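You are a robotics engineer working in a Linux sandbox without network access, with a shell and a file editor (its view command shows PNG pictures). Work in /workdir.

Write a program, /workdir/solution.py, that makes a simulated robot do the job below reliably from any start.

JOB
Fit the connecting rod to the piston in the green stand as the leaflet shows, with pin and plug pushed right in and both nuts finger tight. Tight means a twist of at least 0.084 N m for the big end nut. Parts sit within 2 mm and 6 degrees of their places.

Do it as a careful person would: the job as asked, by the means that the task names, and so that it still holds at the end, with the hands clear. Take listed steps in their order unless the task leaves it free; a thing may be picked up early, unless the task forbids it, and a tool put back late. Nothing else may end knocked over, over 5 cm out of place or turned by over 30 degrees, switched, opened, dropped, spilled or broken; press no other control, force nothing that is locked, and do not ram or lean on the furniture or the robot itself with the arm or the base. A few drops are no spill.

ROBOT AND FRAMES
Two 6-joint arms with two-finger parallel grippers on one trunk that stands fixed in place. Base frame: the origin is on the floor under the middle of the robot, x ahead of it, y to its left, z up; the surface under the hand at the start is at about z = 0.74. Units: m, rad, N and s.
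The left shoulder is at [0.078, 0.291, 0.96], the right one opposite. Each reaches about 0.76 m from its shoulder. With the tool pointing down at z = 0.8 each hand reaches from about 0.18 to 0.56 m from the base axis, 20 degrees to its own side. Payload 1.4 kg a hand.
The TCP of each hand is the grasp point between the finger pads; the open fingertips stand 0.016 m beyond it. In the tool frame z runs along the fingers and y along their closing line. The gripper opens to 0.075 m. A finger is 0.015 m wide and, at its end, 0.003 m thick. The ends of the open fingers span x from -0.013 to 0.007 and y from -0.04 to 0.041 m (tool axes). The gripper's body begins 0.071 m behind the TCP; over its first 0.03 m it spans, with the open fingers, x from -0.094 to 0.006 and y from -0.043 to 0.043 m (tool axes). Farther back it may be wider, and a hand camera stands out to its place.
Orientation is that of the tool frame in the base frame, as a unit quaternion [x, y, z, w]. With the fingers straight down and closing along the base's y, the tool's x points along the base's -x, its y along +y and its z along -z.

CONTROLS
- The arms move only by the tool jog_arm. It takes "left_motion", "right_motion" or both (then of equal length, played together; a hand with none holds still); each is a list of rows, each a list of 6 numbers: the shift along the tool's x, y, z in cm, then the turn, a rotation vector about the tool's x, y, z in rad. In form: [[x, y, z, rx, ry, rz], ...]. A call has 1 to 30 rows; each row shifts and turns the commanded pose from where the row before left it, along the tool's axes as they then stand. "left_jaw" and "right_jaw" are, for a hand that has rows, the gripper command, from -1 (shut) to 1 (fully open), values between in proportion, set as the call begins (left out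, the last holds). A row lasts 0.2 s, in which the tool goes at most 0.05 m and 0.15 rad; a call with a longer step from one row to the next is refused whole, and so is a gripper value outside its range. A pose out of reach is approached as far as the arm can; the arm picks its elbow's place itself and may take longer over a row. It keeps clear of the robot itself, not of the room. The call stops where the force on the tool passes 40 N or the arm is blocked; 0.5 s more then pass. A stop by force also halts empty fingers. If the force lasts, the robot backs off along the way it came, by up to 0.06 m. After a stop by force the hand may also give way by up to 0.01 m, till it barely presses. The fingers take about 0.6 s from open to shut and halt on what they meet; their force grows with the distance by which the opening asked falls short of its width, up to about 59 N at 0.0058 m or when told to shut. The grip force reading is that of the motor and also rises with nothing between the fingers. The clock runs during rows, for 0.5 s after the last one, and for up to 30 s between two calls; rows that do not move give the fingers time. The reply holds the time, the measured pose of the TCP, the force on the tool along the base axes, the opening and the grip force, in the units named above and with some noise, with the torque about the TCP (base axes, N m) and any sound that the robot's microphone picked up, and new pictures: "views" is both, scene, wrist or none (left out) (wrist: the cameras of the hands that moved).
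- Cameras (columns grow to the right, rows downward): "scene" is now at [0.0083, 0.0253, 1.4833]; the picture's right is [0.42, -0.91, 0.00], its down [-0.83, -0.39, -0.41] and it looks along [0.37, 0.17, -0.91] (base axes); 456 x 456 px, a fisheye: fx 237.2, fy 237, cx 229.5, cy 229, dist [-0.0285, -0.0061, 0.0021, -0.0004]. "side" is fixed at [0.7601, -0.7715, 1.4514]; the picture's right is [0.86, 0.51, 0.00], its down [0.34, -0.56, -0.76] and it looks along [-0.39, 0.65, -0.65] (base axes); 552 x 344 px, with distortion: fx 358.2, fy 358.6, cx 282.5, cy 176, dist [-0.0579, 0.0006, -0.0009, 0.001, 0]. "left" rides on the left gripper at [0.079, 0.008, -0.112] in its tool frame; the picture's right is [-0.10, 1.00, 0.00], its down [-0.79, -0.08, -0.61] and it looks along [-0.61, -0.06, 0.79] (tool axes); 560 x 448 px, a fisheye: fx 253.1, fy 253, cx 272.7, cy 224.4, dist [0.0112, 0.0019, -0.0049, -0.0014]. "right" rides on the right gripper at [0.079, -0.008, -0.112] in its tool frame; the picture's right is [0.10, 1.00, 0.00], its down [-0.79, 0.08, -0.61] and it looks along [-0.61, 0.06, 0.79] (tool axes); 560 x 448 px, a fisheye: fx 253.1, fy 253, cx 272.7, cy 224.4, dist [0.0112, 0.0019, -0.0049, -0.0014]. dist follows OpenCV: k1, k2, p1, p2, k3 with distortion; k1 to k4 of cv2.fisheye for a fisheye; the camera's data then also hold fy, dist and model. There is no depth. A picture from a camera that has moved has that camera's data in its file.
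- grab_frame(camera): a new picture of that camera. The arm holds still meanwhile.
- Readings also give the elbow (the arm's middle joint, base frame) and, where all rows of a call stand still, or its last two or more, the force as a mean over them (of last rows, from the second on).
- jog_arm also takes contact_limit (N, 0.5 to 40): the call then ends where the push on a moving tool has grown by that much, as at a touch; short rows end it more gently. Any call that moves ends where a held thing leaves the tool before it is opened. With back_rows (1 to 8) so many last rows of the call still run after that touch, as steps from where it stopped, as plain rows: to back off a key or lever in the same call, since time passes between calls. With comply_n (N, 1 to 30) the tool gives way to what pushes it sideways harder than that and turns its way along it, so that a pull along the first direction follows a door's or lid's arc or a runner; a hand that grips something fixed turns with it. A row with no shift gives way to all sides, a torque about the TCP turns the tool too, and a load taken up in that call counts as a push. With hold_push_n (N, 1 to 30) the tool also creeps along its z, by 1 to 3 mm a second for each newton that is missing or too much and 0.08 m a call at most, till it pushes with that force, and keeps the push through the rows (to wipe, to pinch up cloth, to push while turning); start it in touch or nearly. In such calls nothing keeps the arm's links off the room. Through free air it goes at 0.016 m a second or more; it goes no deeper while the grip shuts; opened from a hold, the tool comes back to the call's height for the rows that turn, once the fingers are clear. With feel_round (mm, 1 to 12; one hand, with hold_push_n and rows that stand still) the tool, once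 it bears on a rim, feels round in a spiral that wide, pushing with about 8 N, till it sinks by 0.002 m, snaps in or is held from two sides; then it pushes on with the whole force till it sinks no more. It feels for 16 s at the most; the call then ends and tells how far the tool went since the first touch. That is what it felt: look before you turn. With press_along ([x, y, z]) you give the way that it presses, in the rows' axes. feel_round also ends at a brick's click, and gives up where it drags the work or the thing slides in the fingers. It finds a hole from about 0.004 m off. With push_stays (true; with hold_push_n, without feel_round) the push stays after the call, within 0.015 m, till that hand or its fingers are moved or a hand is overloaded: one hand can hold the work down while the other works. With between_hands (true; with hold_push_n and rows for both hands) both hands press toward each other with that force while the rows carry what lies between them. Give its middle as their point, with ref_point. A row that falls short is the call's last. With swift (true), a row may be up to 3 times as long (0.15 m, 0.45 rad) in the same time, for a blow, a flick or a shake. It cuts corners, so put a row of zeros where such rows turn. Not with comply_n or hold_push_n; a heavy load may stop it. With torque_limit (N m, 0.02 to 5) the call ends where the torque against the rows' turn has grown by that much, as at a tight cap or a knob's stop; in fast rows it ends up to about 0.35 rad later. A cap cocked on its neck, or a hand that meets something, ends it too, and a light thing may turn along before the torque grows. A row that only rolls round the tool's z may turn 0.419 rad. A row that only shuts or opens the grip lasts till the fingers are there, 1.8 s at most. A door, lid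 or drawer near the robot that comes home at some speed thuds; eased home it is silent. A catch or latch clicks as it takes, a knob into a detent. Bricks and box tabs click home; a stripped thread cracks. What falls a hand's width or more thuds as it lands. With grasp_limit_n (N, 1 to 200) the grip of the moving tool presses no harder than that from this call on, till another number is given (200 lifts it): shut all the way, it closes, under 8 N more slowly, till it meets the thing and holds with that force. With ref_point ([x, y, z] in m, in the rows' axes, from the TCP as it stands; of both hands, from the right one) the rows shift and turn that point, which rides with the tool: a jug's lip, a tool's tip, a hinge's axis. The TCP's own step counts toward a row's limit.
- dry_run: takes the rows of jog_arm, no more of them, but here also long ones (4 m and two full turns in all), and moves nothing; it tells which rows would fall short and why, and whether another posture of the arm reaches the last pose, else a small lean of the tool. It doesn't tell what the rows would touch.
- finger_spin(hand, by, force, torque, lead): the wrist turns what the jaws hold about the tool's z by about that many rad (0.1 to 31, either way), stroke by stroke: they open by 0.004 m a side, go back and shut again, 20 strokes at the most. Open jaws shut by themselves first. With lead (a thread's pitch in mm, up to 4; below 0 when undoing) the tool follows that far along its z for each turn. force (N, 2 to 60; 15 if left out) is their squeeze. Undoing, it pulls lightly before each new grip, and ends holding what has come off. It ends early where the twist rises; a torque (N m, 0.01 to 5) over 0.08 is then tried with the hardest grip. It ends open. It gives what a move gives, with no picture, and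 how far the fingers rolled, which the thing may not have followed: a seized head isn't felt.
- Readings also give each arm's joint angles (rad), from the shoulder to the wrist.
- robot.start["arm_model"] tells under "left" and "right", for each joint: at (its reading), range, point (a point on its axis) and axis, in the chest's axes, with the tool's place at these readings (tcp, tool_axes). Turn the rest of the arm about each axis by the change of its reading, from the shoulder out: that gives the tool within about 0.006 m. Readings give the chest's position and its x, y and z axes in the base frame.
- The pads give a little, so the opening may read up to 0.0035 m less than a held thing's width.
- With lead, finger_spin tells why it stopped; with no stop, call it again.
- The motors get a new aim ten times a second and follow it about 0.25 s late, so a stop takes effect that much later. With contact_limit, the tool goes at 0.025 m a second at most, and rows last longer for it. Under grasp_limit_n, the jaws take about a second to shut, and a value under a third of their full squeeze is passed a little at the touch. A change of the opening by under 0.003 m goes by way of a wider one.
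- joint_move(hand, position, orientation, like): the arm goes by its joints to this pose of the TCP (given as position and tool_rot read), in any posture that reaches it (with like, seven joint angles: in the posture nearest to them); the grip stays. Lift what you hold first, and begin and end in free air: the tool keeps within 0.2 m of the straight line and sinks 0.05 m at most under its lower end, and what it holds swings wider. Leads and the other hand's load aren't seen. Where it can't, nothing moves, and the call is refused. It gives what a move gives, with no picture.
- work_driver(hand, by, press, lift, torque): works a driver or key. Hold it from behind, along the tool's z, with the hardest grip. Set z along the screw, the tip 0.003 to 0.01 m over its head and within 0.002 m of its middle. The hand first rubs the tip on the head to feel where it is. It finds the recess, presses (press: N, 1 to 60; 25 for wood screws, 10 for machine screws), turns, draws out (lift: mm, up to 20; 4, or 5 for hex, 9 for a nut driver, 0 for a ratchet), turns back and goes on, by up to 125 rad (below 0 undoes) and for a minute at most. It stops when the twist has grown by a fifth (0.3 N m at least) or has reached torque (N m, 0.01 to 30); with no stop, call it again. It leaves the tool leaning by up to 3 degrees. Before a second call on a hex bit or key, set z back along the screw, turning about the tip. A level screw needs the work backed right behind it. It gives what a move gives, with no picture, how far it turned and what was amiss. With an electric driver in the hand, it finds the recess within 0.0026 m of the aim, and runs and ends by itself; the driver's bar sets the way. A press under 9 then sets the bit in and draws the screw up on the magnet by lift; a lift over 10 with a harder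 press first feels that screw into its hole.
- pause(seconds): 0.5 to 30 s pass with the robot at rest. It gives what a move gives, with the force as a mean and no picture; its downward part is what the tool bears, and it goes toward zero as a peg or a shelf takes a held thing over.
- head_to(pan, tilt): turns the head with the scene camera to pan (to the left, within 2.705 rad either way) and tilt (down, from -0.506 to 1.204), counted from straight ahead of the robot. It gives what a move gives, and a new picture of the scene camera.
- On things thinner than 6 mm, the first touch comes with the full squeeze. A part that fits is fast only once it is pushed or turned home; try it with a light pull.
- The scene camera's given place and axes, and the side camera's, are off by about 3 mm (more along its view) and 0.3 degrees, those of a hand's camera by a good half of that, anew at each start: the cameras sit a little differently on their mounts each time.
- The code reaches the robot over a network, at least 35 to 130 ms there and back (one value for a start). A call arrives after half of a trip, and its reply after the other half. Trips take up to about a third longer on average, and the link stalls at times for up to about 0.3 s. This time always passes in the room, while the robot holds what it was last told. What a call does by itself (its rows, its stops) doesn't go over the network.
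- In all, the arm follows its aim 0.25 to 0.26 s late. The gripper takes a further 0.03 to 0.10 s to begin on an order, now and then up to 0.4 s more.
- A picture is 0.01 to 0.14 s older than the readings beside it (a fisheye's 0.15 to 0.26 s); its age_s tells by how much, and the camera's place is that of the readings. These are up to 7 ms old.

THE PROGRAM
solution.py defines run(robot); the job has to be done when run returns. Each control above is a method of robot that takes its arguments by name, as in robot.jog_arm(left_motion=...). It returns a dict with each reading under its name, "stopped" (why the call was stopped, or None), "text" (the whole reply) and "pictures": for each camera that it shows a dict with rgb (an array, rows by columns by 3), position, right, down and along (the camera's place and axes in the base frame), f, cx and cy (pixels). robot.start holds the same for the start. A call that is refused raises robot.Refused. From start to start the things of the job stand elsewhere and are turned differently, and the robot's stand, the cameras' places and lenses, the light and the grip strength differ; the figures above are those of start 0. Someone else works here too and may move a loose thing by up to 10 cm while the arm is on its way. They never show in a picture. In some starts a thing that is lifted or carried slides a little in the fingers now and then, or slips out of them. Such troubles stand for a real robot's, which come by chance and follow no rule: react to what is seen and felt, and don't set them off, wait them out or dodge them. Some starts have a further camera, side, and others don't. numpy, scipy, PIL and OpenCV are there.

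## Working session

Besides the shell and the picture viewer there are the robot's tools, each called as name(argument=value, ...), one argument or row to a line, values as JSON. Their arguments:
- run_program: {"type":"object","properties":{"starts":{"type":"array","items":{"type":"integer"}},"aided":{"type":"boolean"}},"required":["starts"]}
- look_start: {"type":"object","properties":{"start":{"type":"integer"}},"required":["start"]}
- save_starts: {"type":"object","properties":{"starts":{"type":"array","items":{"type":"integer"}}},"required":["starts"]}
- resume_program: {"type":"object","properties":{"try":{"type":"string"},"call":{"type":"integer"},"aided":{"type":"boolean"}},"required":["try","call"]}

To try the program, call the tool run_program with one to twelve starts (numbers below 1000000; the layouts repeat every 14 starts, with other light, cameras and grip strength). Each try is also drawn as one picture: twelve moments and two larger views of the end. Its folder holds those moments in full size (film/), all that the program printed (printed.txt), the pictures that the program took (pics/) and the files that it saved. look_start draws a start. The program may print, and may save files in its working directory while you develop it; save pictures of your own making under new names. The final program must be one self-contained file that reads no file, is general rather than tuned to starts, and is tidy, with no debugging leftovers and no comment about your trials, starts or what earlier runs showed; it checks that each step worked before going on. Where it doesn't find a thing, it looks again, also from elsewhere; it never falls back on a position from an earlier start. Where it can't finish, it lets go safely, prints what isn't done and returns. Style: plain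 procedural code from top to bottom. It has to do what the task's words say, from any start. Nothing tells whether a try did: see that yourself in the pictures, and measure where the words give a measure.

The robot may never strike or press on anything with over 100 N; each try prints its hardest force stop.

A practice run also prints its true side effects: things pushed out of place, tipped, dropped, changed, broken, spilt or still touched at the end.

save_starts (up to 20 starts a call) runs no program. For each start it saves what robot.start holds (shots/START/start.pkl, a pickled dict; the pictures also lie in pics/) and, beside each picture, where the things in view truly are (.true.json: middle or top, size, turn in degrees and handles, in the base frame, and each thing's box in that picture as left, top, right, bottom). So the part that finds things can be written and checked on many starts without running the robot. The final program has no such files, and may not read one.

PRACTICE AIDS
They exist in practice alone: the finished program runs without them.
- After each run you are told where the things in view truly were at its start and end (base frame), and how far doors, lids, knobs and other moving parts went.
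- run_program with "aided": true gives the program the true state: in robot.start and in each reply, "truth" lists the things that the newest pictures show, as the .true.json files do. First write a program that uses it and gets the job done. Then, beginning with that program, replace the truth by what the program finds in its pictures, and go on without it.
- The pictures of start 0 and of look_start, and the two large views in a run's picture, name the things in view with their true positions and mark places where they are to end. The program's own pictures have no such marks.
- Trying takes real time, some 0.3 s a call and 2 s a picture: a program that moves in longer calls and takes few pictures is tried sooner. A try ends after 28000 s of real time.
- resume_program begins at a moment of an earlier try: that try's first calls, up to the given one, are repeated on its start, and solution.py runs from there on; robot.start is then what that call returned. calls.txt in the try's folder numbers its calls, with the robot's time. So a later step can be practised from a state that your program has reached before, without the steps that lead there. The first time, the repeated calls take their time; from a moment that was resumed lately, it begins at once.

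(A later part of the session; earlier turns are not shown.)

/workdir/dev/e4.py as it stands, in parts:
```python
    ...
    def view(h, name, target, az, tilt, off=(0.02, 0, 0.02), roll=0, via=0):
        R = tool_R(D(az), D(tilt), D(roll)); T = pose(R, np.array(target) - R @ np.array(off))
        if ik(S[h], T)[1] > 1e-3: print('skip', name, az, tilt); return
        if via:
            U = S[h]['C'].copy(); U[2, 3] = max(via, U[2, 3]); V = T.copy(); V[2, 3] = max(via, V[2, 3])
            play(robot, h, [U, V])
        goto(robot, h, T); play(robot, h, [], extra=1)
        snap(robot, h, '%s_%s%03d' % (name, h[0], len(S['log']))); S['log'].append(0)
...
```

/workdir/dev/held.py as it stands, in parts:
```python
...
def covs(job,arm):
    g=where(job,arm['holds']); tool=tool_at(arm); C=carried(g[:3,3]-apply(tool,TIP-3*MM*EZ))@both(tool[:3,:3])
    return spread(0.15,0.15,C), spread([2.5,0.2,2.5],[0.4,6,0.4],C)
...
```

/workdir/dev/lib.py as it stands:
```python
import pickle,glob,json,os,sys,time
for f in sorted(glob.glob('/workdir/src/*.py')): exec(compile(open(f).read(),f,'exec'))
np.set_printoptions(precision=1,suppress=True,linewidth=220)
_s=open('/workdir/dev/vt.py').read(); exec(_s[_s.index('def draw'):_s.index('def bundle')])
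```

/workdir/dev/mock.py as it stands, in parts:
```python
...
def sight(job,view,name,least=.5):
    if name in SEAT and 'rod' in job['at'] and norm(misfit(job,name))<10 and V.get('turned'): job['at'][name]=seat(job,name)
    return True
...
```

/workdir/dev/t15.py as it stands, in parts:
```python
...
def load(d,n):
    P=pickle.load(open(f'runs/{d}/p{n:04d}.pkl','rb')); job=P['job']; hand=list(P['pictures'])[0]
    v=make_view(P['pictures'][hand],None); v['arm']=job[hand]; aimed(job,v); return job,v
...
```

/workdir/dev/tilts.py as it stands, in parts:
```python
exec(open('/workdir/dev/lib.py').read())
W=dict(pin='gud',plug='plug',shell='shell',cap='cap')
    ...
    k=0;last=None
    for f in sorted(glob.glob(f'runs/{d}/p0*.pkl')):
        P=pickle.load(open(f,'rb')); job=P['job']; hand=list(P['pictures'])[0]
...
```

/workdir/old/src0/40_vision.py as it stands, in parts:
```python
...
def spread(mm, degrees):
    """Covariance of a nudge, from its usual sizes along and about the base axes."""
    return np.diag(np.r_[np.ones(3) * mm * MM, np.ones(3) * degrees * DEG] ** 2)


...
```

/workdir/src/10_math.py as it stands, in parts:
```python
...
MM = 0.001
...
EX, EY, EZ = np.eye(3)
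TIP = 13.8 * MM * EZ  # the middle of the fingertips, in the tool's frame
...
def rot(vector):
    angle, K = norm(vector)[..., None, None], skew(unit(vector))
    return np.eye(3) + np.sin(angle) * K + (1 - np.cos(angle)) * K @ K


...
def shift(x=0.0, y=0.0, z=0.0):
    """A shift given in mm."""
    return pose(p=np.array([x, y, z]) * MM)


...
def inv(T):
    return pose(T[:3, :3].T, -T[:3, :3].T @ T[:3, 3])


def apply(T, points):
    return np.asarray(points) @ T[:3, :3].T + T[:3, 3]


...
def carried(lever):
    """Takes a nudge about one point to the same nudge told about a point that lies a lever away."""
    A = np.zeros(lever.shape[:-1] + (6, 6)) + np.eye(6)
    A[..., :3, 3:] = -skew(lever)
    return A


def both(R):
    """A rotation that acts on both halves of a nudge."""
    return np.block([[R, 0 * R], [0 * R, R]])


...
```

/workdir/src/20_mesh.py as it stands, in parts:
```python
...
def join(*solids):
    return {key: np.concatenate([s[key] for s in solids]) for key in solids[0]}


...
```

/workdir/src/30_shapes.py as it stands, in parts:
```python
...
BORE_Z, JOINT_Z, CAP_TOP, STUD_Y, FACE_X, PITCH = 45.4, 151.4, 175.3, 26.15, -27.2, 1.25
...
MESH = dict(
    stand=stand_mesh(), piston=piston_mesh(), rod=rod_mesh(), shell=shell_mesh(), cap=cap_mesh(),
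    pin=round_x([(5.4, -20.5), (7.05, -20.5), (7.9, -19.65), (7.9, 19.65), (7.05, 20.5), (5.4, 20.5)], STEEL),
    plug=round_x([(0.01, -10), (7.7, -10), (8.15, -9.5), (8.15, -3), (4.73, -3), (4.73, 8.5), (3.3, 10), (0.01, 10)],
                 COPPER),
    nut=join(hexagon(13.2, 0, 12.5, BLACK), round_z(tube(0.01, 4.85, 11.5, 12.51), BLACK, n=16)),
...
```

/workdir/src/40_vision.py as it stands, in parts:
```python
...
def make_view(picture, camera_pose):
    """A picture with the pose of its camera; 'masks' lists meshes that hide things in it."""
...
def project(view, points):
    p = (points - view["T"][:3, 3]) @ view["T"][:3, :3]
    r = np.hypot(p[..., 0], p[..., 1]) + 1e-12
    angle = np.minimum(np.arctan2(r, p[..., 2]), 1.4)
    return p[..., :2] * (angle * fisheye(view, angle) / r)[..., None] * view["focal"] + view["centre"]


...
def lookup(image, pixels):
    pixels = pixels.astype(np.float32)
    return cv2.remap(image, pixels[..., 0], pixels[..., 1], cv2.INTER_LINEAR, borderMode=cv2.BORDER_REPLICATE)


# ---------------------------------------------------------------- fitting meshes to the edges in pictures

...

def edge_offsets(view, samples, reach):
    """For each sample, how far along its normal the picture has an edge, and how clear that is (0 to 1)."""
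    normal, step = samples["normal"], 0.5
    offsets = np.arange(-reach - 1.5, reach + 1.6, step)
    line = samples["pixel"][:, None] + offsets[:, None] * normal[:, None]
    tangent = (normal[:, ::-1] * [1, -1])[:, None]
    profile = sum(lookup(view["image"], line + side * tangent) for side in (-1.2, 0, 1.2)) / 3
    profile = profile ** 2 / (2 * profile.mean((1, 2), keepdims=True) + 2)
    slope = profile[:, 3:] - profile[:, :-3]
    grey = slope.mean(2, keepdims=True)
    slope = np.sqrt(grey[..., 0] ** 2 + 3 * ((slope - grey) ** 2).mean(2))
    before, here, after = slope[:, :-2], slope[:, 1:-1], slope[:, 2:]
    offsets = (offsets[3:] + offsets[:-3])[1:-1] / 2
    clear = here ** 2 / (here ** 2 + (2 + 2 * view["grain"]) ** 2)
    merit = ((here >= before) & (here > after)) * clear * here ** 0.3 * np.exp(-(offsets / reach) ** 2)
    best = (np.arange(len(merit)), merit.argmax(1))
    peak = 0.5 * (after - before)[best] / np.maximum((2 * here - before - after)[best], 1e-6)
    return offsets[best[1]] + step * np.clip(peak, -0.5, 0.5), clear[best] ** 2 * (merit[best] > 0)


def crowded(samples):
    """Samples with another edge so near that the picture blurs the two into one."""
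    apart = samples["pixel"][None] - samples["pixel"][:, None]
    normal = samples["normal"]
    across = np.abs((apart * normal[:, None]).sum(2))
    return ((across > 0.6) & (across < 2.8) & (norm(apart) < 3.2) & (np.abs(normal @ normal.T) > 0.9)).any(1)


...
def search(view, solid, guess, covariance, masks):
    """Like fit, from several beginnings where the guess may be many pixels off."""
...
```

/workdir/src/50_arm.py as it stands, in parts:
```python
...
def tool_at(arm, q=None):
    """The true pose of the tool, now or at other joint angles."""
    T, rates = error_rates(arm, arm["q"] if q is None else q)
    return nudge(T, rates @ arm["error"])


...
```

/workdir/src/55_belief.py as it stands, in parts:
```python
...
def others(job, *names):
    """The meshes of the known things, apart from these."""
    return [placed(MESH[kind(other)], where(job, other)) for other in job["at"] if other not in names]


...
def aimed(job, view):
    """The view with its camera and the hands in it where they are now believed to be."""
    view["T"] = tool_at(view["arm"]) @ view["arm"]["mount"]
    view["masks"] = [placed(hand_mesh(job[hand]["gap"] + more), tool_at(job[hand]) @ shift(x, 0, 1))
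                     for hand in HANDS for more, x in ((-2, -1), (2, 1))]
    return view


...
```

```bash
cd /workdir; cat > dev/held3.py <<'E'
exec(open('/workdir/dev/lib.py').read())
log=lambda *a:None
import copy
want=sys.argv[1]; W=dict(pin='gud',plug='plug')
src=open('/workdir/src/40_vision.py').read(); a=src.index('def edge_offsets'); b=src.index('def crowded')
exec(src[a:b].replace("    best = (","    if 'taken' in view: merit = merit * (lookup(view['taken'], samples['pixel'][:, None] + offsets[:, None] * normal[:, None]) < 0.5)\n    best = ("))
def mouth_mask(job,v):
    ring = rot(EX * np.arange(36)[:, None] * np.pi / 18) @ EY * MM
    px = project(v, apply(job["at"]["piston"] @ shift(FACE_X, 0, BORE_Z), 9.1 * ring))
    return cv2.polylines(np.zeros(v['image'].shape[:2],np.float32),[np.int32(px*16)],True,1,3,shift=4)
cache='/tmp/h3_%s.pkl'%want
if not os.path.exists(cache):
    S=[]
    for d in sys.argv[2:]:
        k=0;last=None
        for f in sorted(glob.glob(f'runs/{d}/p0*.pkl')):
            P=pickle.load(open(f,'rb')); job=P['job']; hand=list(P['pictures'])[0]
            if hand=='scene': continue
            arm=job[hand]; name=arm['holds']
            k=k+1 if name==last else 0; last=name
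            if name!=want or k>2: continue
            v=make_view(P['pictures'][hand],None); v['arm']=arm
            if k: sight(job,v,'stand'); sight(job,v,'piston')
            else: S.append([d.split('start')[1]])
            aimed(job,v); S[-1].append((job,v,[t for t in P['truth'] if W[want] in t['name']]))
    pickle.dump(S,open(cache,'wb'))
S=pickle.load(open(cache,'rb'))
def trial(covs,mask):
    out=[]
    for s in S:
        if len(s)<4: continue
        G=s[1][1]['arm']['grip']; row=[]
        for k,(job,v,t) in enumerate(s[1:]):
            arm=v['arm']; g=tool_at(arm)@G; C=carried(g[:3,3]-apply(tool_at(arm),TIP))@both(g[:3,:3]); v=dict(v)
            if k and mask: v['taken']=mouth_mask(job,v)
            T,_,sc=search(v,MESH[want],g,spread(*map(np.array,covs[k]),C),others(job,want))
            if sc<0.4: T=g
            G=inv(tool_at(arm))@T; sg=1 if want=='pin' else -1
            row+=[-np.degrees(np.arcsin(T[2,0]))*sg*(1 if k or want=='plug' else 1)-(90-t[0]['tilt']),sc]
        out.append(row)
    out=np.array(out)
    for k in range(3): print('  ',k,' '.join('%.0f'%x for x in out[:,2*k]),' sc %.2f min %.2f'%(out[:,2*k+1].mean(),out[:,2*k+1].min()))
print([s[0] for s in S if len(s)>3])
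A=([1.5,1,1.5],[2,4,2]); B=([1.5,.3,1.5],[1.5,4,1.5]); C_=([.5,.1,.5],[.5,1.4,.5]); Z=([.5,.1,.5],[.1,.1,.1])
for label,c,m in (('now',[A,B,C_],0),('mask',[A,B,C_],1),('frozen',[A,([1,.3,1.5],[.1,.2,.2]),Z],0),('none',[([1.5,1,1.5],[.1,.2,.2]),([1,.3,1.5],[.1,.2,.2]),Z],0)):
    print(label); trial(c,m)
E
python3 dev/held3.py pin $(cd runs; ls -d 033_* 034_* 030_*)
```

```text
['12', '17', '18', '21', '10', '12', '17', '18', '2', '21', '8', '9', '100', '101', '102', '103', '105', '106', '107', '108', '109', '111', '98', '98', '99']
now
   0 -1 -1 -1 1 -1 -1 -1 -1 -1 -0 -1 -0 -3 -1 -1 -0 6 -1 -1 -1 -2 -1 -0 -0 -1  sc 0.62 min 0.43
   1 -1 -1 1 0 -0 -3 -1 1 -1 -3 0 -1 -2 -1 -1 -2 5 -1 -1 -1 -2 -1 -9 -3 -1  sc 0.59 min 0.42
   2 -1 -1 1 -0 -1 -3 -0 1 -1 -2 -0 -2 -0 -1 0 -1 6 -1 0 -1 -2 -0 -12 -2 -0  sc 0.56 min 0.37
mask
   0 -1 -1 -1 1 -1 -1 -1 -1 -1 -0 -1 -0 -3 -1 -1 -0 6 -1 -1 -1 -2 -1 -0 -0 -1  sc 0.62 min 0.43
   1 -1 -1 -1 1 -1 -1 -1 1 0 0 -0 -1 -2 -0 -0 -1 6 -1 -1 -1 -1 -1 -0 -1 -1  sc 0.43 min 0.32
   2 -1 0 -1 0 -1 -1 -0 1 -1 -0 -0 -1 -2 0 0 -0 6 -1 -0 -1 -2 -0 -0 0 -0  sc 0.39 min 0.24
frozen
   0 -1 -1 -1 1 -1 -1 -1 -1 -1 -0 -1 -0 -3 -1 -1 -0 6 -1 -1 -1 -2 -1 -0 -0 -1  sc 0.62 min 0.43
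   1 -1 -1 -1 1 -1 -1 -1 -1 -0 0 -1 -0 -4 -0 -0 -1 6 -1 -1 -0 -2 -1 -4 -1 -1  sc 0.55 min 0.39
   2 -1 -1 -1 0 -1 -1 -1 -0 -1 -0 -1 -1 -4 -1 -0 -0 6 -1 -0 -1 -2 -1 -5 -0 -0  sc 0.55 min 0.40
none
   0 1 0 1 1 0 0 0 0 0 0 -0 -0 0 -0 1 0 0 -1 -1 0 0 0 -0 0 -0  sc 0.57 min 0.35
   1 0 -0 1 1 0 0 0 -0 1 0 0 0 -0 -0 1 0 -0 -1 -0 1 1 -0 -4 -0 0  sc 0.54 min 0.35
   2 0 0 0 0 0 -0 0 1 0 0 -0 -0 -0 -1 1 1 0 -1 -0 0 0 0 -5 1 1  sc 0.58 min 0.46
```

```bash
cd /workdir; ls; ls src dev; wc -l src/* solution.py; cat dev/build.sh
```

```text
dev
old
pics
runs
shots
solution.py
src
start0
v
dev:
a2.py
a3.py
a4.py
a5.py
a6.py
build.sh
cal2.pkl
e1.py
e2.py
e3.py
e4.py
e5.py
ed.py
fake.py
fh.py
fk.py
fk2.py
fs.py
fs2.py
grips.py
held.py
held2.py
held3.py
kin.pkl
kin.py
last.sh
layouts.pkl
lg.sh
lib.py
mock.py
mv0.py
mv1.py
mv2.py
names.py
nut.sh
p.py
p1.py
p2.py
p3.py
p4.py
p5.py
par.json
parts.pkl
practice.py
pv.py
rec.py
regress.py
shapes.py
show.py
slides.py
standfits.pkl
standfits2.pkl
t1.py
t10.py
t11.py
t12.py
t13.py
t14.py
t15.py
t16.py
t17.py
t18.py
t19.py
t2.py
t3.py
t4.py
t5.py
t6.py
t7.py
t8.py
t9.py
tilts.py
tr.py
vt.py
walk.py
x1.py
x10.py
x2.py
x3.py
x4.py
x5.py
x6.py
x7.py
x8.py
x9.py

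src:
10_math.py
20_mesh.py
30_shapes.py
40_vision.py
45_spot.py
50_arm.py
55_belief.py
60_motion.py
70_find.py
80_pick.py
90_fit.py
   103 src/10_math.py
    70 src/20_mesh.py
    86 src/30_shapes.py
   230 src/40_vision.py
   123 src/45_spot.py
   127 src/50_arm.py
   160 src/55_belief.py
   246 src/60_motion.py
   255 src/70_find.py
   237 src/80_pick.py
   378 src/90_fit.py
  2081 solution.py
  4096 total
#!/bin/bash
cd /workdir; cat src/*.py "$@" > solution.py; python3 -c "import ast;ast.parse(open('solution.py').read())" && wc -l solution.py
```

```bash
cd /workdir; cat src/55_belief.py src/80_pick.py
```

```text
# ---------------------------------------------------------------- what is known, and how well
# One covariance covers the errors of both arms and a nudge of every thing. The stand sets the frame.

THINGS = ("stand", "piston", "rod", "pin", "plug", "shell", "cap", "nut 1", "nut 2", "block")


class Unfinished(Exception):
    """A step did not work."""


class Slipped(Unfinished):
    """A thing fell out of the fingers."""


def slot(name):
    """Where an arm or a thing sits in the covariance."""
    n = len(ERROR_MEAN)
    if name in HANDS:
        return slice(n * HANDS.index(name), n * HANDS.index(name) + n)
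    return slice(2 * n + 6 * THINGS.index(name), 2 * n + 6 * THINGS.index(name) + 6)


def kind(name):
    return name.split()[0]


def read_pose(reply, hand):
    return pose(Rotation.from_quat(reply[hand + "_tool_rot"]).as_matrix(), reply[hand + "_position"])


def wander(job, arm, kept):
    """Of each joint's wandering error, keep this share and let the rest be unknown again."""
    at = slot(arm["hand"]).start + np.arange(6)
    arm["error"][:6] *= kept
    job["cov"][at] *= kept[:, None]
    job["cov"][:, at] *= kept
    job["cov"][at, at] += (1 - kept ** 2) * ERROR_SPREAD[:6] ** 2


def motor_angles(arm, reply):
    """The motors' angles from their own readings and from the tool's, which are rounded in different ways."""
    by_tool = ideal_joints(arm, read_pose(reply, arm["hand"]))[0]
    direct = arm["sense"] * np.array(reply[arm["hand"] + "_joint angles"])[MOTORS]
    if not arm["zeros"] or np.abs(by_tool - arm["q"]).max() > 0.05:
        arm["zeros"].append(by_tool - direct)
    rates = statics(arm, by_tool)[1] * np.repeat([4, 0.6], 3)[:, None]
    return by_tool + np.linalg.solve(rates.T @ rates + np.eye(6), direct + np.mean(arm["zeros"], 0) - by_tool)


def take_readings(job, reply):
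    for hand in HANDS:
        arm = job[hand]
        arm["read"], arm["gap"] = read_pose(reply, hand), reply[hand + "_finger_gap"] / MM
        motors = motor_angles(arm, reply)
        arm["lag"] = ideal_joints(arm, arm["command"])[0] - motors
        ahead, arm["slack"] = windup(arm, motors, arm["lag"])
        turned = motors - ahead - arm["q"]
        turned[0] *= np.clip((turned[0] / 0.004) ** 2, 0.25, 1)  # the first joint rests in its play and reads unsteadily
        wander(job, arm, np.exp(-np.abs(turned) / 0.15))
        arm["q"] = arm["q"] + turned


def make_job(robot):
    variance = np.r_[ERROR_SPREAD, ERROR_SPREAD, np.zeros(6 * len(THINGS))] ** 2
    trunk = (pose(p=robot.start["chest position"]), ((-200, -450, -185), (178, 450, -95)))
    job = dict(robot=robot, cov=np.diag(variance), at={}, furniture=[trunk], fitted=[], fallen=[], tried=[], bringer={},
               random=np.random.default_rng(0))
    for hand in HANDS:
        job[hand] = make_arm(robot.start, hand)
        job[hand]["mount"] = inv(read_pose(robot.start, hand)) @ stated_pose(robot.start["pictures"][hand])
    take_readings(job, robot.start)
    return job


def holder(job, name):
    return next((job[hand] for hand in HANDS if job[hand]["holds"] == name), None)


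def where(job, name):
    arm = holder(job, name)
    return tool_at(arm) @ arm["grip"] if arm else job["at"][name]


def believe(job, name, T, covariance):
    """Start afresh with a thing that no hand holds."""
    job["at"][name] = T
    job["cov"][slot(name)] = job["cov"][:, slot(name)] = 0
    job["cov"][slot(name), slot(name)] = covariance


def others(job, *names):
    """The meshes of the known things, apart from these."""
    return [placed(MESH[kind(other)], where(job, other)) for other in job["at"] if other not in names]


def look(job, arm):
    """A new picture from a hand's camera."""
    picture = job["robot"].grab_frame(camera=arm["hand"])["pictures"][arm["hand"]]
    view = make_view(picture, tool_at(arm) @ arm["mount"])
    view["arm"] = arm
    return aimed(job, view)


def aimed(job, view):
    """The view with its camera and the hands in it where they are now believed to be."""
    view["T"] = tool_at(view["arm"]) @ view["arm"]["mount"]
    view["masks"] = [placed(hand_mesh(job[hand]["gap"] + more), tool_at(job[hand]) @ shift(x, 0, 1))
                     for hand in HANDS for more, x in ((-2, -1), (2, 1))]
    return view


def clearest(view, name, T):
    """The view to fit a thing in. On the bench the plug's highlights outdo its outline, so its colour alone is kept."""
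    if name != "plug" or T[2, 3] > BENCH + 0.013:
        return view
    warm = np.log((view["image"][..., 0] + 6) / (view["image"][..., 2] + 6))
    copper = 90 * np.clip(warm - np.percentile(warm, 25), 0.12, 0.7) + 100
    return dict(view, image=np.dstack([copper] * 3), only=COPPER, edges=[])


def sight(job, view, name, least=0.5):
    """Fit a resting thing in a hand's picture and, if it matches, learn from that about it and the arm."""
    arm, guess, solid = aimed(job, view)["arm"], job["at"][name], MESH[kind(name)]
    view, (T, rates) = clearest(view, name, guess), error_rates(arm, arm["q"])
    carry = carried(guess[:3, 3] - T[:3, 3])
    H = np.zeros((6, len(job["cov"])))
    H[:, slot(name)], H[:, slot(arm["hand"])] = np.eye(6), -carry @ rates
    depth = np.r_[guess[:3, 3] - view["T"][:3, 3], 0, 0, 0] * (0 if name == "stand" else 0.01)
    before = H @ job["cov"] @ H.T + spread(0.2, 0.06, carry) + np.outer(depth, depth)
    found, information, score = search(view, solid, guess, before, others(job, name))
    if score < 0.62:
        begin = search(view, solid, guess, before + spread(2.5, 0.3, carry), others(job, name))[0]
        again = fit([view], solid, guess, before, others(job, name), (2.5, 2, 2), begin)
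        found, information, score = max((found, information, score), again, key=lambda f: f[2])
    if score >= least:
        after = np.linalg.inv(np.linalg.inv(before) + information)
        gain = job["cov"] @ H.T @ np.linalg.inv(before)
        step = gain @ between(guess, found)
        job["cov"] -= gain @ (before - after) @ gain.T
        for hand in HANDS:
            job[hand]["error"] += step[slot(hand)]
        for other in job["at"]:
            job["at"][other] = nudge(job["at"][other], step[slot(other)])
    return score >= least


def sight_held(job, view, mm, degrees):
    """Fit the held thing in its own hand's picture, to learn how it sits or has slid.

    It may have moved by about so many mm and degrees in its own axes, turning about the fingertips."""
    arm = aimed(job, view)["arm"]
    name = arm["holds"]
    guess = where(job, name)
    axes = carried(guess[:3, 3] - apply(tool_at(arm), TIP)) @ both(guess[:3, :3])
    found, _, score = search(view, MESH[kind(name)], guess, spread(mm, degrees, axes), others(job, name))
    if score >= 0.4:
        arm["grip"] = inv(tool_at(arm)) @ found
    return score >= 0.4


# ---------------------------------------------------------------- picking things up

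SEAT = {"rod": shift(z=BORE_Z), "pin": shift(z=BORE_Z), "plug": shift(-19.3, 0, BORE_Z), "shell": shift(z=JOINT_Z),
        "cap": shift(z=JOINT_Z), "nut 1": shift(0, STUD_Y, CAP_TOP), "nut 2": shift(0, -STUD_Y, CAP_TOP)}
STANDOFF = dict(rod=shift(-40, 0, 47), pin=shift(-66), plug=shift(-42), shell=shift(z=72), cap=shift(z=60),
                nut=shift(z=34))

# How each thing is held for fitting: the fingertips' place in its frame, the width between them, the leans allowed.
FITTING_GRASP = dict(rod=((2.2, 0, 48), 17, (70, 66, 73)), pin=((-11, 0, -1.5), 15.8, (45, 48, 42)),
                     plug=((-11.5, 0, -1.9), 16.3, (45, 42, 48)), shell=((-9.8, 0, -4), 40, (46, 50, 42, 38)),
                     cap=((3, 0, 8.5), 66, (45, 50, 40, 35)), nut=((4.5, 0, 8), 13, (48, 51, 44, 40, 35)))

# Where each thing can be pinched just to move it: a point in its frame, the closing line, the width, and a cost.
PINCHES = dict(rod=[((0, 0, 62), EY, 18, 0), ((0, 0, 62), EX, 10, 0)] + [((0, y, 118.15), EZ, 55.7, 1) for y in (-27, 27)],
               cap=[((0, 0, 11), EY, 66, 0), ((0, 0, 15), EX, 25, 0)], pin=[((0, 0, 0), EX, 41, 0.3)] + [((0, 0, 0), rot(EX * a * DEG) @ EY, 16, 0) for a in range(0, 180, 30)],
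               shell=[((-10, 0, -4), EY, 40, 0.3), ((10, 0, -4), EY, 40, 0.3), ((0, 0, -14), EX, 25, 0)],
               plug=[((-6.5, 0, 0), rot(EX * a * DEG) @ EY, 16, 0) for a in range(0, 180, 15)],
               nut=[((0, 0, 6.3), line, 14, 0) for line in [EZ] + [rot(EZ * a * DEG) @ EY for a in range(0, 180, 10)]])


def grasp_pose(tip, lean):
    """A tool pose that heads along x, from the fingertips' place (mm) and the lean (degrees)."""
    R = tool_axes(0, lean * DEG)
    return pose(R, np.array(tip) * MM - R @ TIP)


def likenesses(name):
    """The turns after which a thing is the same as before, or becomes so when it is gripped."""
    if kind(name) == "nut":
        return [turn(EZ * yaw * DEG) for yaw in range(0, 360, 15) if yaw % 60 != 30]
    return [shift()] if name == "plug" else [shift(), HALF_TURN]


def seat(job, name, arm=None):
    """Where a part belongs, going by the part that carries it. A nut faces the arm that brings it."""
    carrier = "stand" if name == "rod" else "piston" if name in ("pin", "plug") else "rod"
    T = job["at"][carrier] @ inv(SEAT.get(carrier, shift())) @ SEAT[name]
    arm = arm or holder(job, name)
    if kind(name) == "nut" and arm:
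        return T @ turn(EZ * (bearing(T[:3, 3], arm["base"]) - bearing(T[:3, 0])))
    return T


def fitting_grasps(job, name):
    """The grasps in which a thing can be fitted. 'tool' is the tool's pose in the frame of a likeness of it."""
    tip, width, leans = FITTING_GRASP[kind(name)]
    grasps = []
    for arm, (rank, lean) in itertools.product(ready_arms(job), enumerate(leans)):
        G = grasp_pose(tip, lean)
        q, spare = joints_for(arm, seat(job, name, arm) @ np.array([STANDOFF[kind(name)] @ G, G]))
        if spare.min() > 0.08 and clearance(job, arm, q, BODY_BALLS, [name]).min() > 0.003:
            cost = 0.15 * rank + 0.1 / spare.min()
            grasps += [dict(arm=arm, like=S, tool=G, width=width, cost=cost + 0.3 * abs(np.sin(3 * bearing(S[:3, 0]))))
                       for S in likenesses(name)]
    return grasps


def pinch_grasps(job, name, leans, tilts):
    """Grasps that are good enough to move a resting thing, for pairs of a lean and a tilt to the side."""
    T, grasps = job["at"][name], []
    floor = lowest(name, T) + 3.5 * MM
    for (point, closing, width, cost), back in itertools.product(PINCHES[kind(name)], (-1, 1)):
        centre, slope = apply(T, np.array(point) * MM), T[2, :3] @ closing
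        if abs(slope) < 0.35 and centre[2] > middle(name, T)[2] - 8 * MM:
            tilt = tilts * 14 / width - back * slope
            R = rot(EZ * (bearing(T[:3, :3] @ closing) + back * np.pi / 2)) @ rot(EX * tilt[:, None]) @ tool_axes(0, leans[:, None])
            tips = centre + 3 * MM * R[..., 2]
            bottom = tips[:, 2] - np.abs(R[:, 2]) @ [6.5, opening(width) / 2, 1.5] * MM
            tools = inv(T) @ pose(R, tips + np.maximum(floor - bottom, 0)[:, None] * EZ - R @ TIP)
            grasps += [dict(arm=arm, like=shift(), tool=G, width=width, cost=cost + more, end=T)
                       for arm in ready_arms(job) for G, more in zip(tools, 0.3 * np.abs(leans) + 6 * tilts ** 2)]
    return grasps


def tips_needed(name, T):
    """By how many quarter turns a resting thing has to be tipped before it can be taken for fitting."""
    up = T[2, :3]
    return round(dict(rod=1 - abs(up[0]), pin=abs(up[0]), plug=abs(up[0]), nut=1 - abs(up[2])).get(kind(name), 1 - up[2]))


def tipping_grasps(job, name):
    """Grasps in which a thing can be swung about the closing line, so that it falls on a better side when let go."""
    T, grasps = job["at"][name], []
    for lean in np.array([48, 40, -30, -38]) * DEG:
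        for plan in pinch_grasps(job, name, np.array([lean]), np.zeros(1)):
            tool = T @ plan["tool"]
            end = turn(tool[:3, 1] * np.sign(lean) * 78 * DEG, apply(tool, TIP)) @ T
            if tips_needed(name, end) < tips_needed(name, T):
                grasps.append(dict(plan, end=end))
    return grasps


def opening(width):
    return min(width + 16, 75)


def strain(job, name, arm, width, tools):
    """How awkward it is for an arm to grasp a thing at these tool poses and lift it; infinite where it cannot."""
    q, spare = joints_for(arm, np.array([tools, shift(z=25) @ tools]))
    cost, reached = np.full(len(tools), np.inf), spare.min(0) > 0.05
    q, spare = q[:, reached], spare.min(0)[reached]
    support = ["bench", "block"] if lowest(name, job["at"][name]) > BENCH + 0.005 else ["bench"]
    room = np.minimum(clearance(job, arm, q, BODY_BALLS, [name]) - 0.002,
                      clearance(job, arm, q, finger_balls(opening(width)), [name] + support)).min(0)
    cost[reached] = 0.1 * norm(q[0, :, 4:]) ** 2 + 0.08 / spare + np.where(room > -0.001, 0.005 / (room + 0.003), np.inf)
    return cost + sum(0.7 * (np.abs((tools - T) * [1, 1, 1, 30]).max((1, 2)) < 0.15) for T in job["tried"])


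def ranked(job, name, grasps):
    """Those of the grasps that can be made on the thing where it lies, the easiest first."""
    found = []
    for hand, width in sorted({(plan["arm"]["hand"], plan["width"]) for plan in grasps}):
        group = [plan for plan in grasps if plan["arm"] is job[hand] and plan["width"] == width]
        tools = job["at"][name] @ np.array([plan["like"] @ plan["tool"] for plan in group])
        found += [dict(plan, cost=plan["cost"] + more)
                  for plan, more in zip(group, strain(job, name, job[hand], width, tools)) if more < np.inf]
    return sorted(found, key=lambda plan: plan["cost"])


def handier_place(job, name, grasps, wanted):
    """One of the grasps, with a 'goal' for the tool that sets the thing down where a wanted grasp can be made."""
    T, random, n = job["at"][name], job["random"], 1200
    centre, balls = middle(name, T) * [1, 1, 0], box_balls(name)
    spots = apply(job["at"]["stand"], random.uniform([-0.28, -0.33, 0], [-0.05, 0.33, 0], (n, 3))) * [1, 1, 0]
    yaws = random.uniform(-np.pi, np.pi, n)
    moves = pose(rot(EZ * yaws[:, None]), spots) @ pose(p=-centre)
    room = box_room(job, (moves @ T @ pose(p=balls[:, None, :3]))[..., :3, 3].swapaxes(0, 1), balls[:, 3], [name])
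    free = (room > 0.025) & (spots[:, 0] > 0.3)
    moves, cost = moves[free], (norm(spots - centre) + 0.1 * np.abs(yaws))[free] + 0.01 / room[free]
    wanted = sorted(wanted, key=lambda plan: plan["cost"])[:14]
    if wanted:
        cost += 2 * np.min([plan["cost"] + strain(job, name, plan["arm"], plan["width"], moves @ T @ plan["like"] @ plan["tool"])
                            for plan in wanted], axis=0)
    choices = []
    for plan in grasps:
        if len(choices) < 12 and all(plan["arm"] is not other["arm"] or norm(between(plan["tool"], other["tool"])) > 0.35
                                     for other in choices):
            tool = plan["end"] @ plan["tool"]
            fingers = apply(tool, finger_balls(opening(plan["width"]))[:, :3])
            bottom = min(lowest(name, plan["end"]), fingers[:, 2].min() - 4 * MM)
            goals = moves @ pose(p=(BENCH + MM - bottom) * EZ) @ tool
            total = plan["cost"] + cost + strain(job, name, plan["arm"], plan["width"], goals)
            choices.append(dict(plan, goal=goals[total.argmin()], cost=total.min()))
    return min((plan for plan in choices if plan["cost"] < np.inf), key=lambda plan: plan["cost"], default=None)


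def plan_grasp(job, name):
    """A grasp for fitting a thing, or else one with a goal on the bench that brings such a grasp nearer."""
    tipped = tips_needed(name, job["at"][name])
    wanted = tipping_grasps(job, name) if tipped else fitting_grasps(job, name)
    direct = ranked(job, name, wanted)
    plan = None
    if not direct or direct[0]["cost"] > 2:
        n = 2400 // len(PINCHES[kind(name)])
        leans, tilts = job["random"].triangular(-20, 48, 56, n) * DEG, job["random"].triangular(-28, 0, 28, n) * DEG
        shifting = ranked(job, name, pinch_grasps(job, name, leans, tilts))
        if shifting and wanted and (not direct or direct[0]["cost"] > shifting[0]["cost"] + 1):
            plan = handier_place(job, name, shifting, wanted)
    if direct and not plan:
        plan = handier_place(job, name, direct, []) if tipped else direct[0]
    if not plan:
        raise Unfinished("no hand can take the %s from where it lies to its place" % name)
    log('plan', name, plan['arm']['hand'] + ' %.1f' % plan['cost'], plan.get('goal', [None])[0], direct and direct[0]['cost'])
    return plan


def grasp(job, name, plan):
    """Take a thing and lift it a little. False if it is no longer there or does not sit well in the fingers."""
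    arm, G, width, exact = use(job, plan["arm"]), plan["tool"], plan["width"], "goal" not in plan
    job["at"][name] = job["at"][name] @ plan["like"]
    T = job["at"][name] @ G
    job["tried"].append(T)
    overs = pose(p=np.outer([0.05, 0.03, 0, -0.02], T[:3, 2] * [1, 1, 0]) + np.outer([0.095, 0.085, 0.08, 0.07], EZ)) @ T
    for over in overs[strain(job, name, arm, width, overs) < np.inf][:exact and name not in ("rod", "cap")]:
        travel(job, arm, over, gap=opening(width))
        sight(job, look(job, arm), name)
    travel(job, arm, shift(z=25) @ job["at"][name] @ G, gap=opening(width), exact=True)
    if not sight(job, look(job, arm), name, 0.35 if name in job["fallen"] else 0.5):
        return False
    T = job["at"][name] @ G
    follow(job, arm, line(shift(z=25) @ T, T, 4))
    for back in range(4):
        aim = (TIP, apply(T @ shift(z=-back), TIP), T[:3, 2], *((0.8, 1.3) if exact and name != "rod" else (1.5, 1.5)))
        trim(job, arm, *aim)
        relax(job, arm)
        trim(job, arm, *aim)
        send(job, arm, [], gap=0, rest=5, grasp_limit_n=45 if name == "rod" else 30)
        log('  shut', arm['gap'], (apply(inv(T) @ tool_at(arm), TIP) - TIP) * 1e3)
        if not racked(job, name) or arm["gap"] < width + 0.5 or back == 3:
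            break
        set_gap(job, arm, opening(width))  # the fingers have met the rails that the part lies on
    missed = apply(inv(T) @ tool_at(arm), TIP) - TIP
    if not (width - 5 if exact else 7) < arm["gap"] < width + 3:
        set_gap(job, arm, opening(width))
        return rise(job, arm)
    arm.update(holds=name, grip=pose(p=-missed * [1, 0, 1]) @ inv(G), taken=tool_at(arm))
    follow(job, arm, line(tool_at(arm), shift(z=30) @ T, 5), wait=2)
    log('grasp', name, arm['hand'], arm['gap'], between(inv(G), arm['grip']) * 1e3)
    return not exact or sight_held(job, look(job, arm), [1.5, 1, 1.5], [2, 4, 2]) or put_down(job, arm, T)


def rise(job, arm):
    follow(job, arm, line(tool_at(arm), shift(z=30) @ tool_at(arm), 8))


def release(job, arm):
    """Take the strain off the arm and open the fingers. The plug is let go under the push, or it would slide out."""
    name, gap = arm["holds"], opening(arm["gap"] - 2)
    T, arm["holds"] = where(job, name), None
    believe(job, name, T, spread(2, 3))
    if name == "plug" and T[2, 3] > BENCH + 0.04:
        send(job, arm, [], gap=21, rest=4)
    relax(job, arm)
    set_gap(job, arm, gap)


def put_down(job, arm, T):
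    """Lower the tool to this pose, let go and rise again."""
    follow(job, arm, line(tool_at(arm), T, 4))
    lower(job, arm, TIP, np.clip((tool_at(arm) - T)[2, 3] / MM + 1, 0, 8))
    release(job, arm)
    rise(job, arm)


def pick(job, name):
    """Take a thing with a grasp in which it can be fitted, after moving or tipping it if need be."""
    for _ in range(7):
        locate(job, name)
        plan = plan_grasp(job, name)
        if grasp(job, name, plan):
            if "goal" not in plan:
                return plan["arm"]
            travel(job, plan["arm"], shift(z=25) @ plan["goal"])
            put_down(job, plan["arm"], plan["goal"])
    raise Unfinished("the %s could not be picked up" % name)
```

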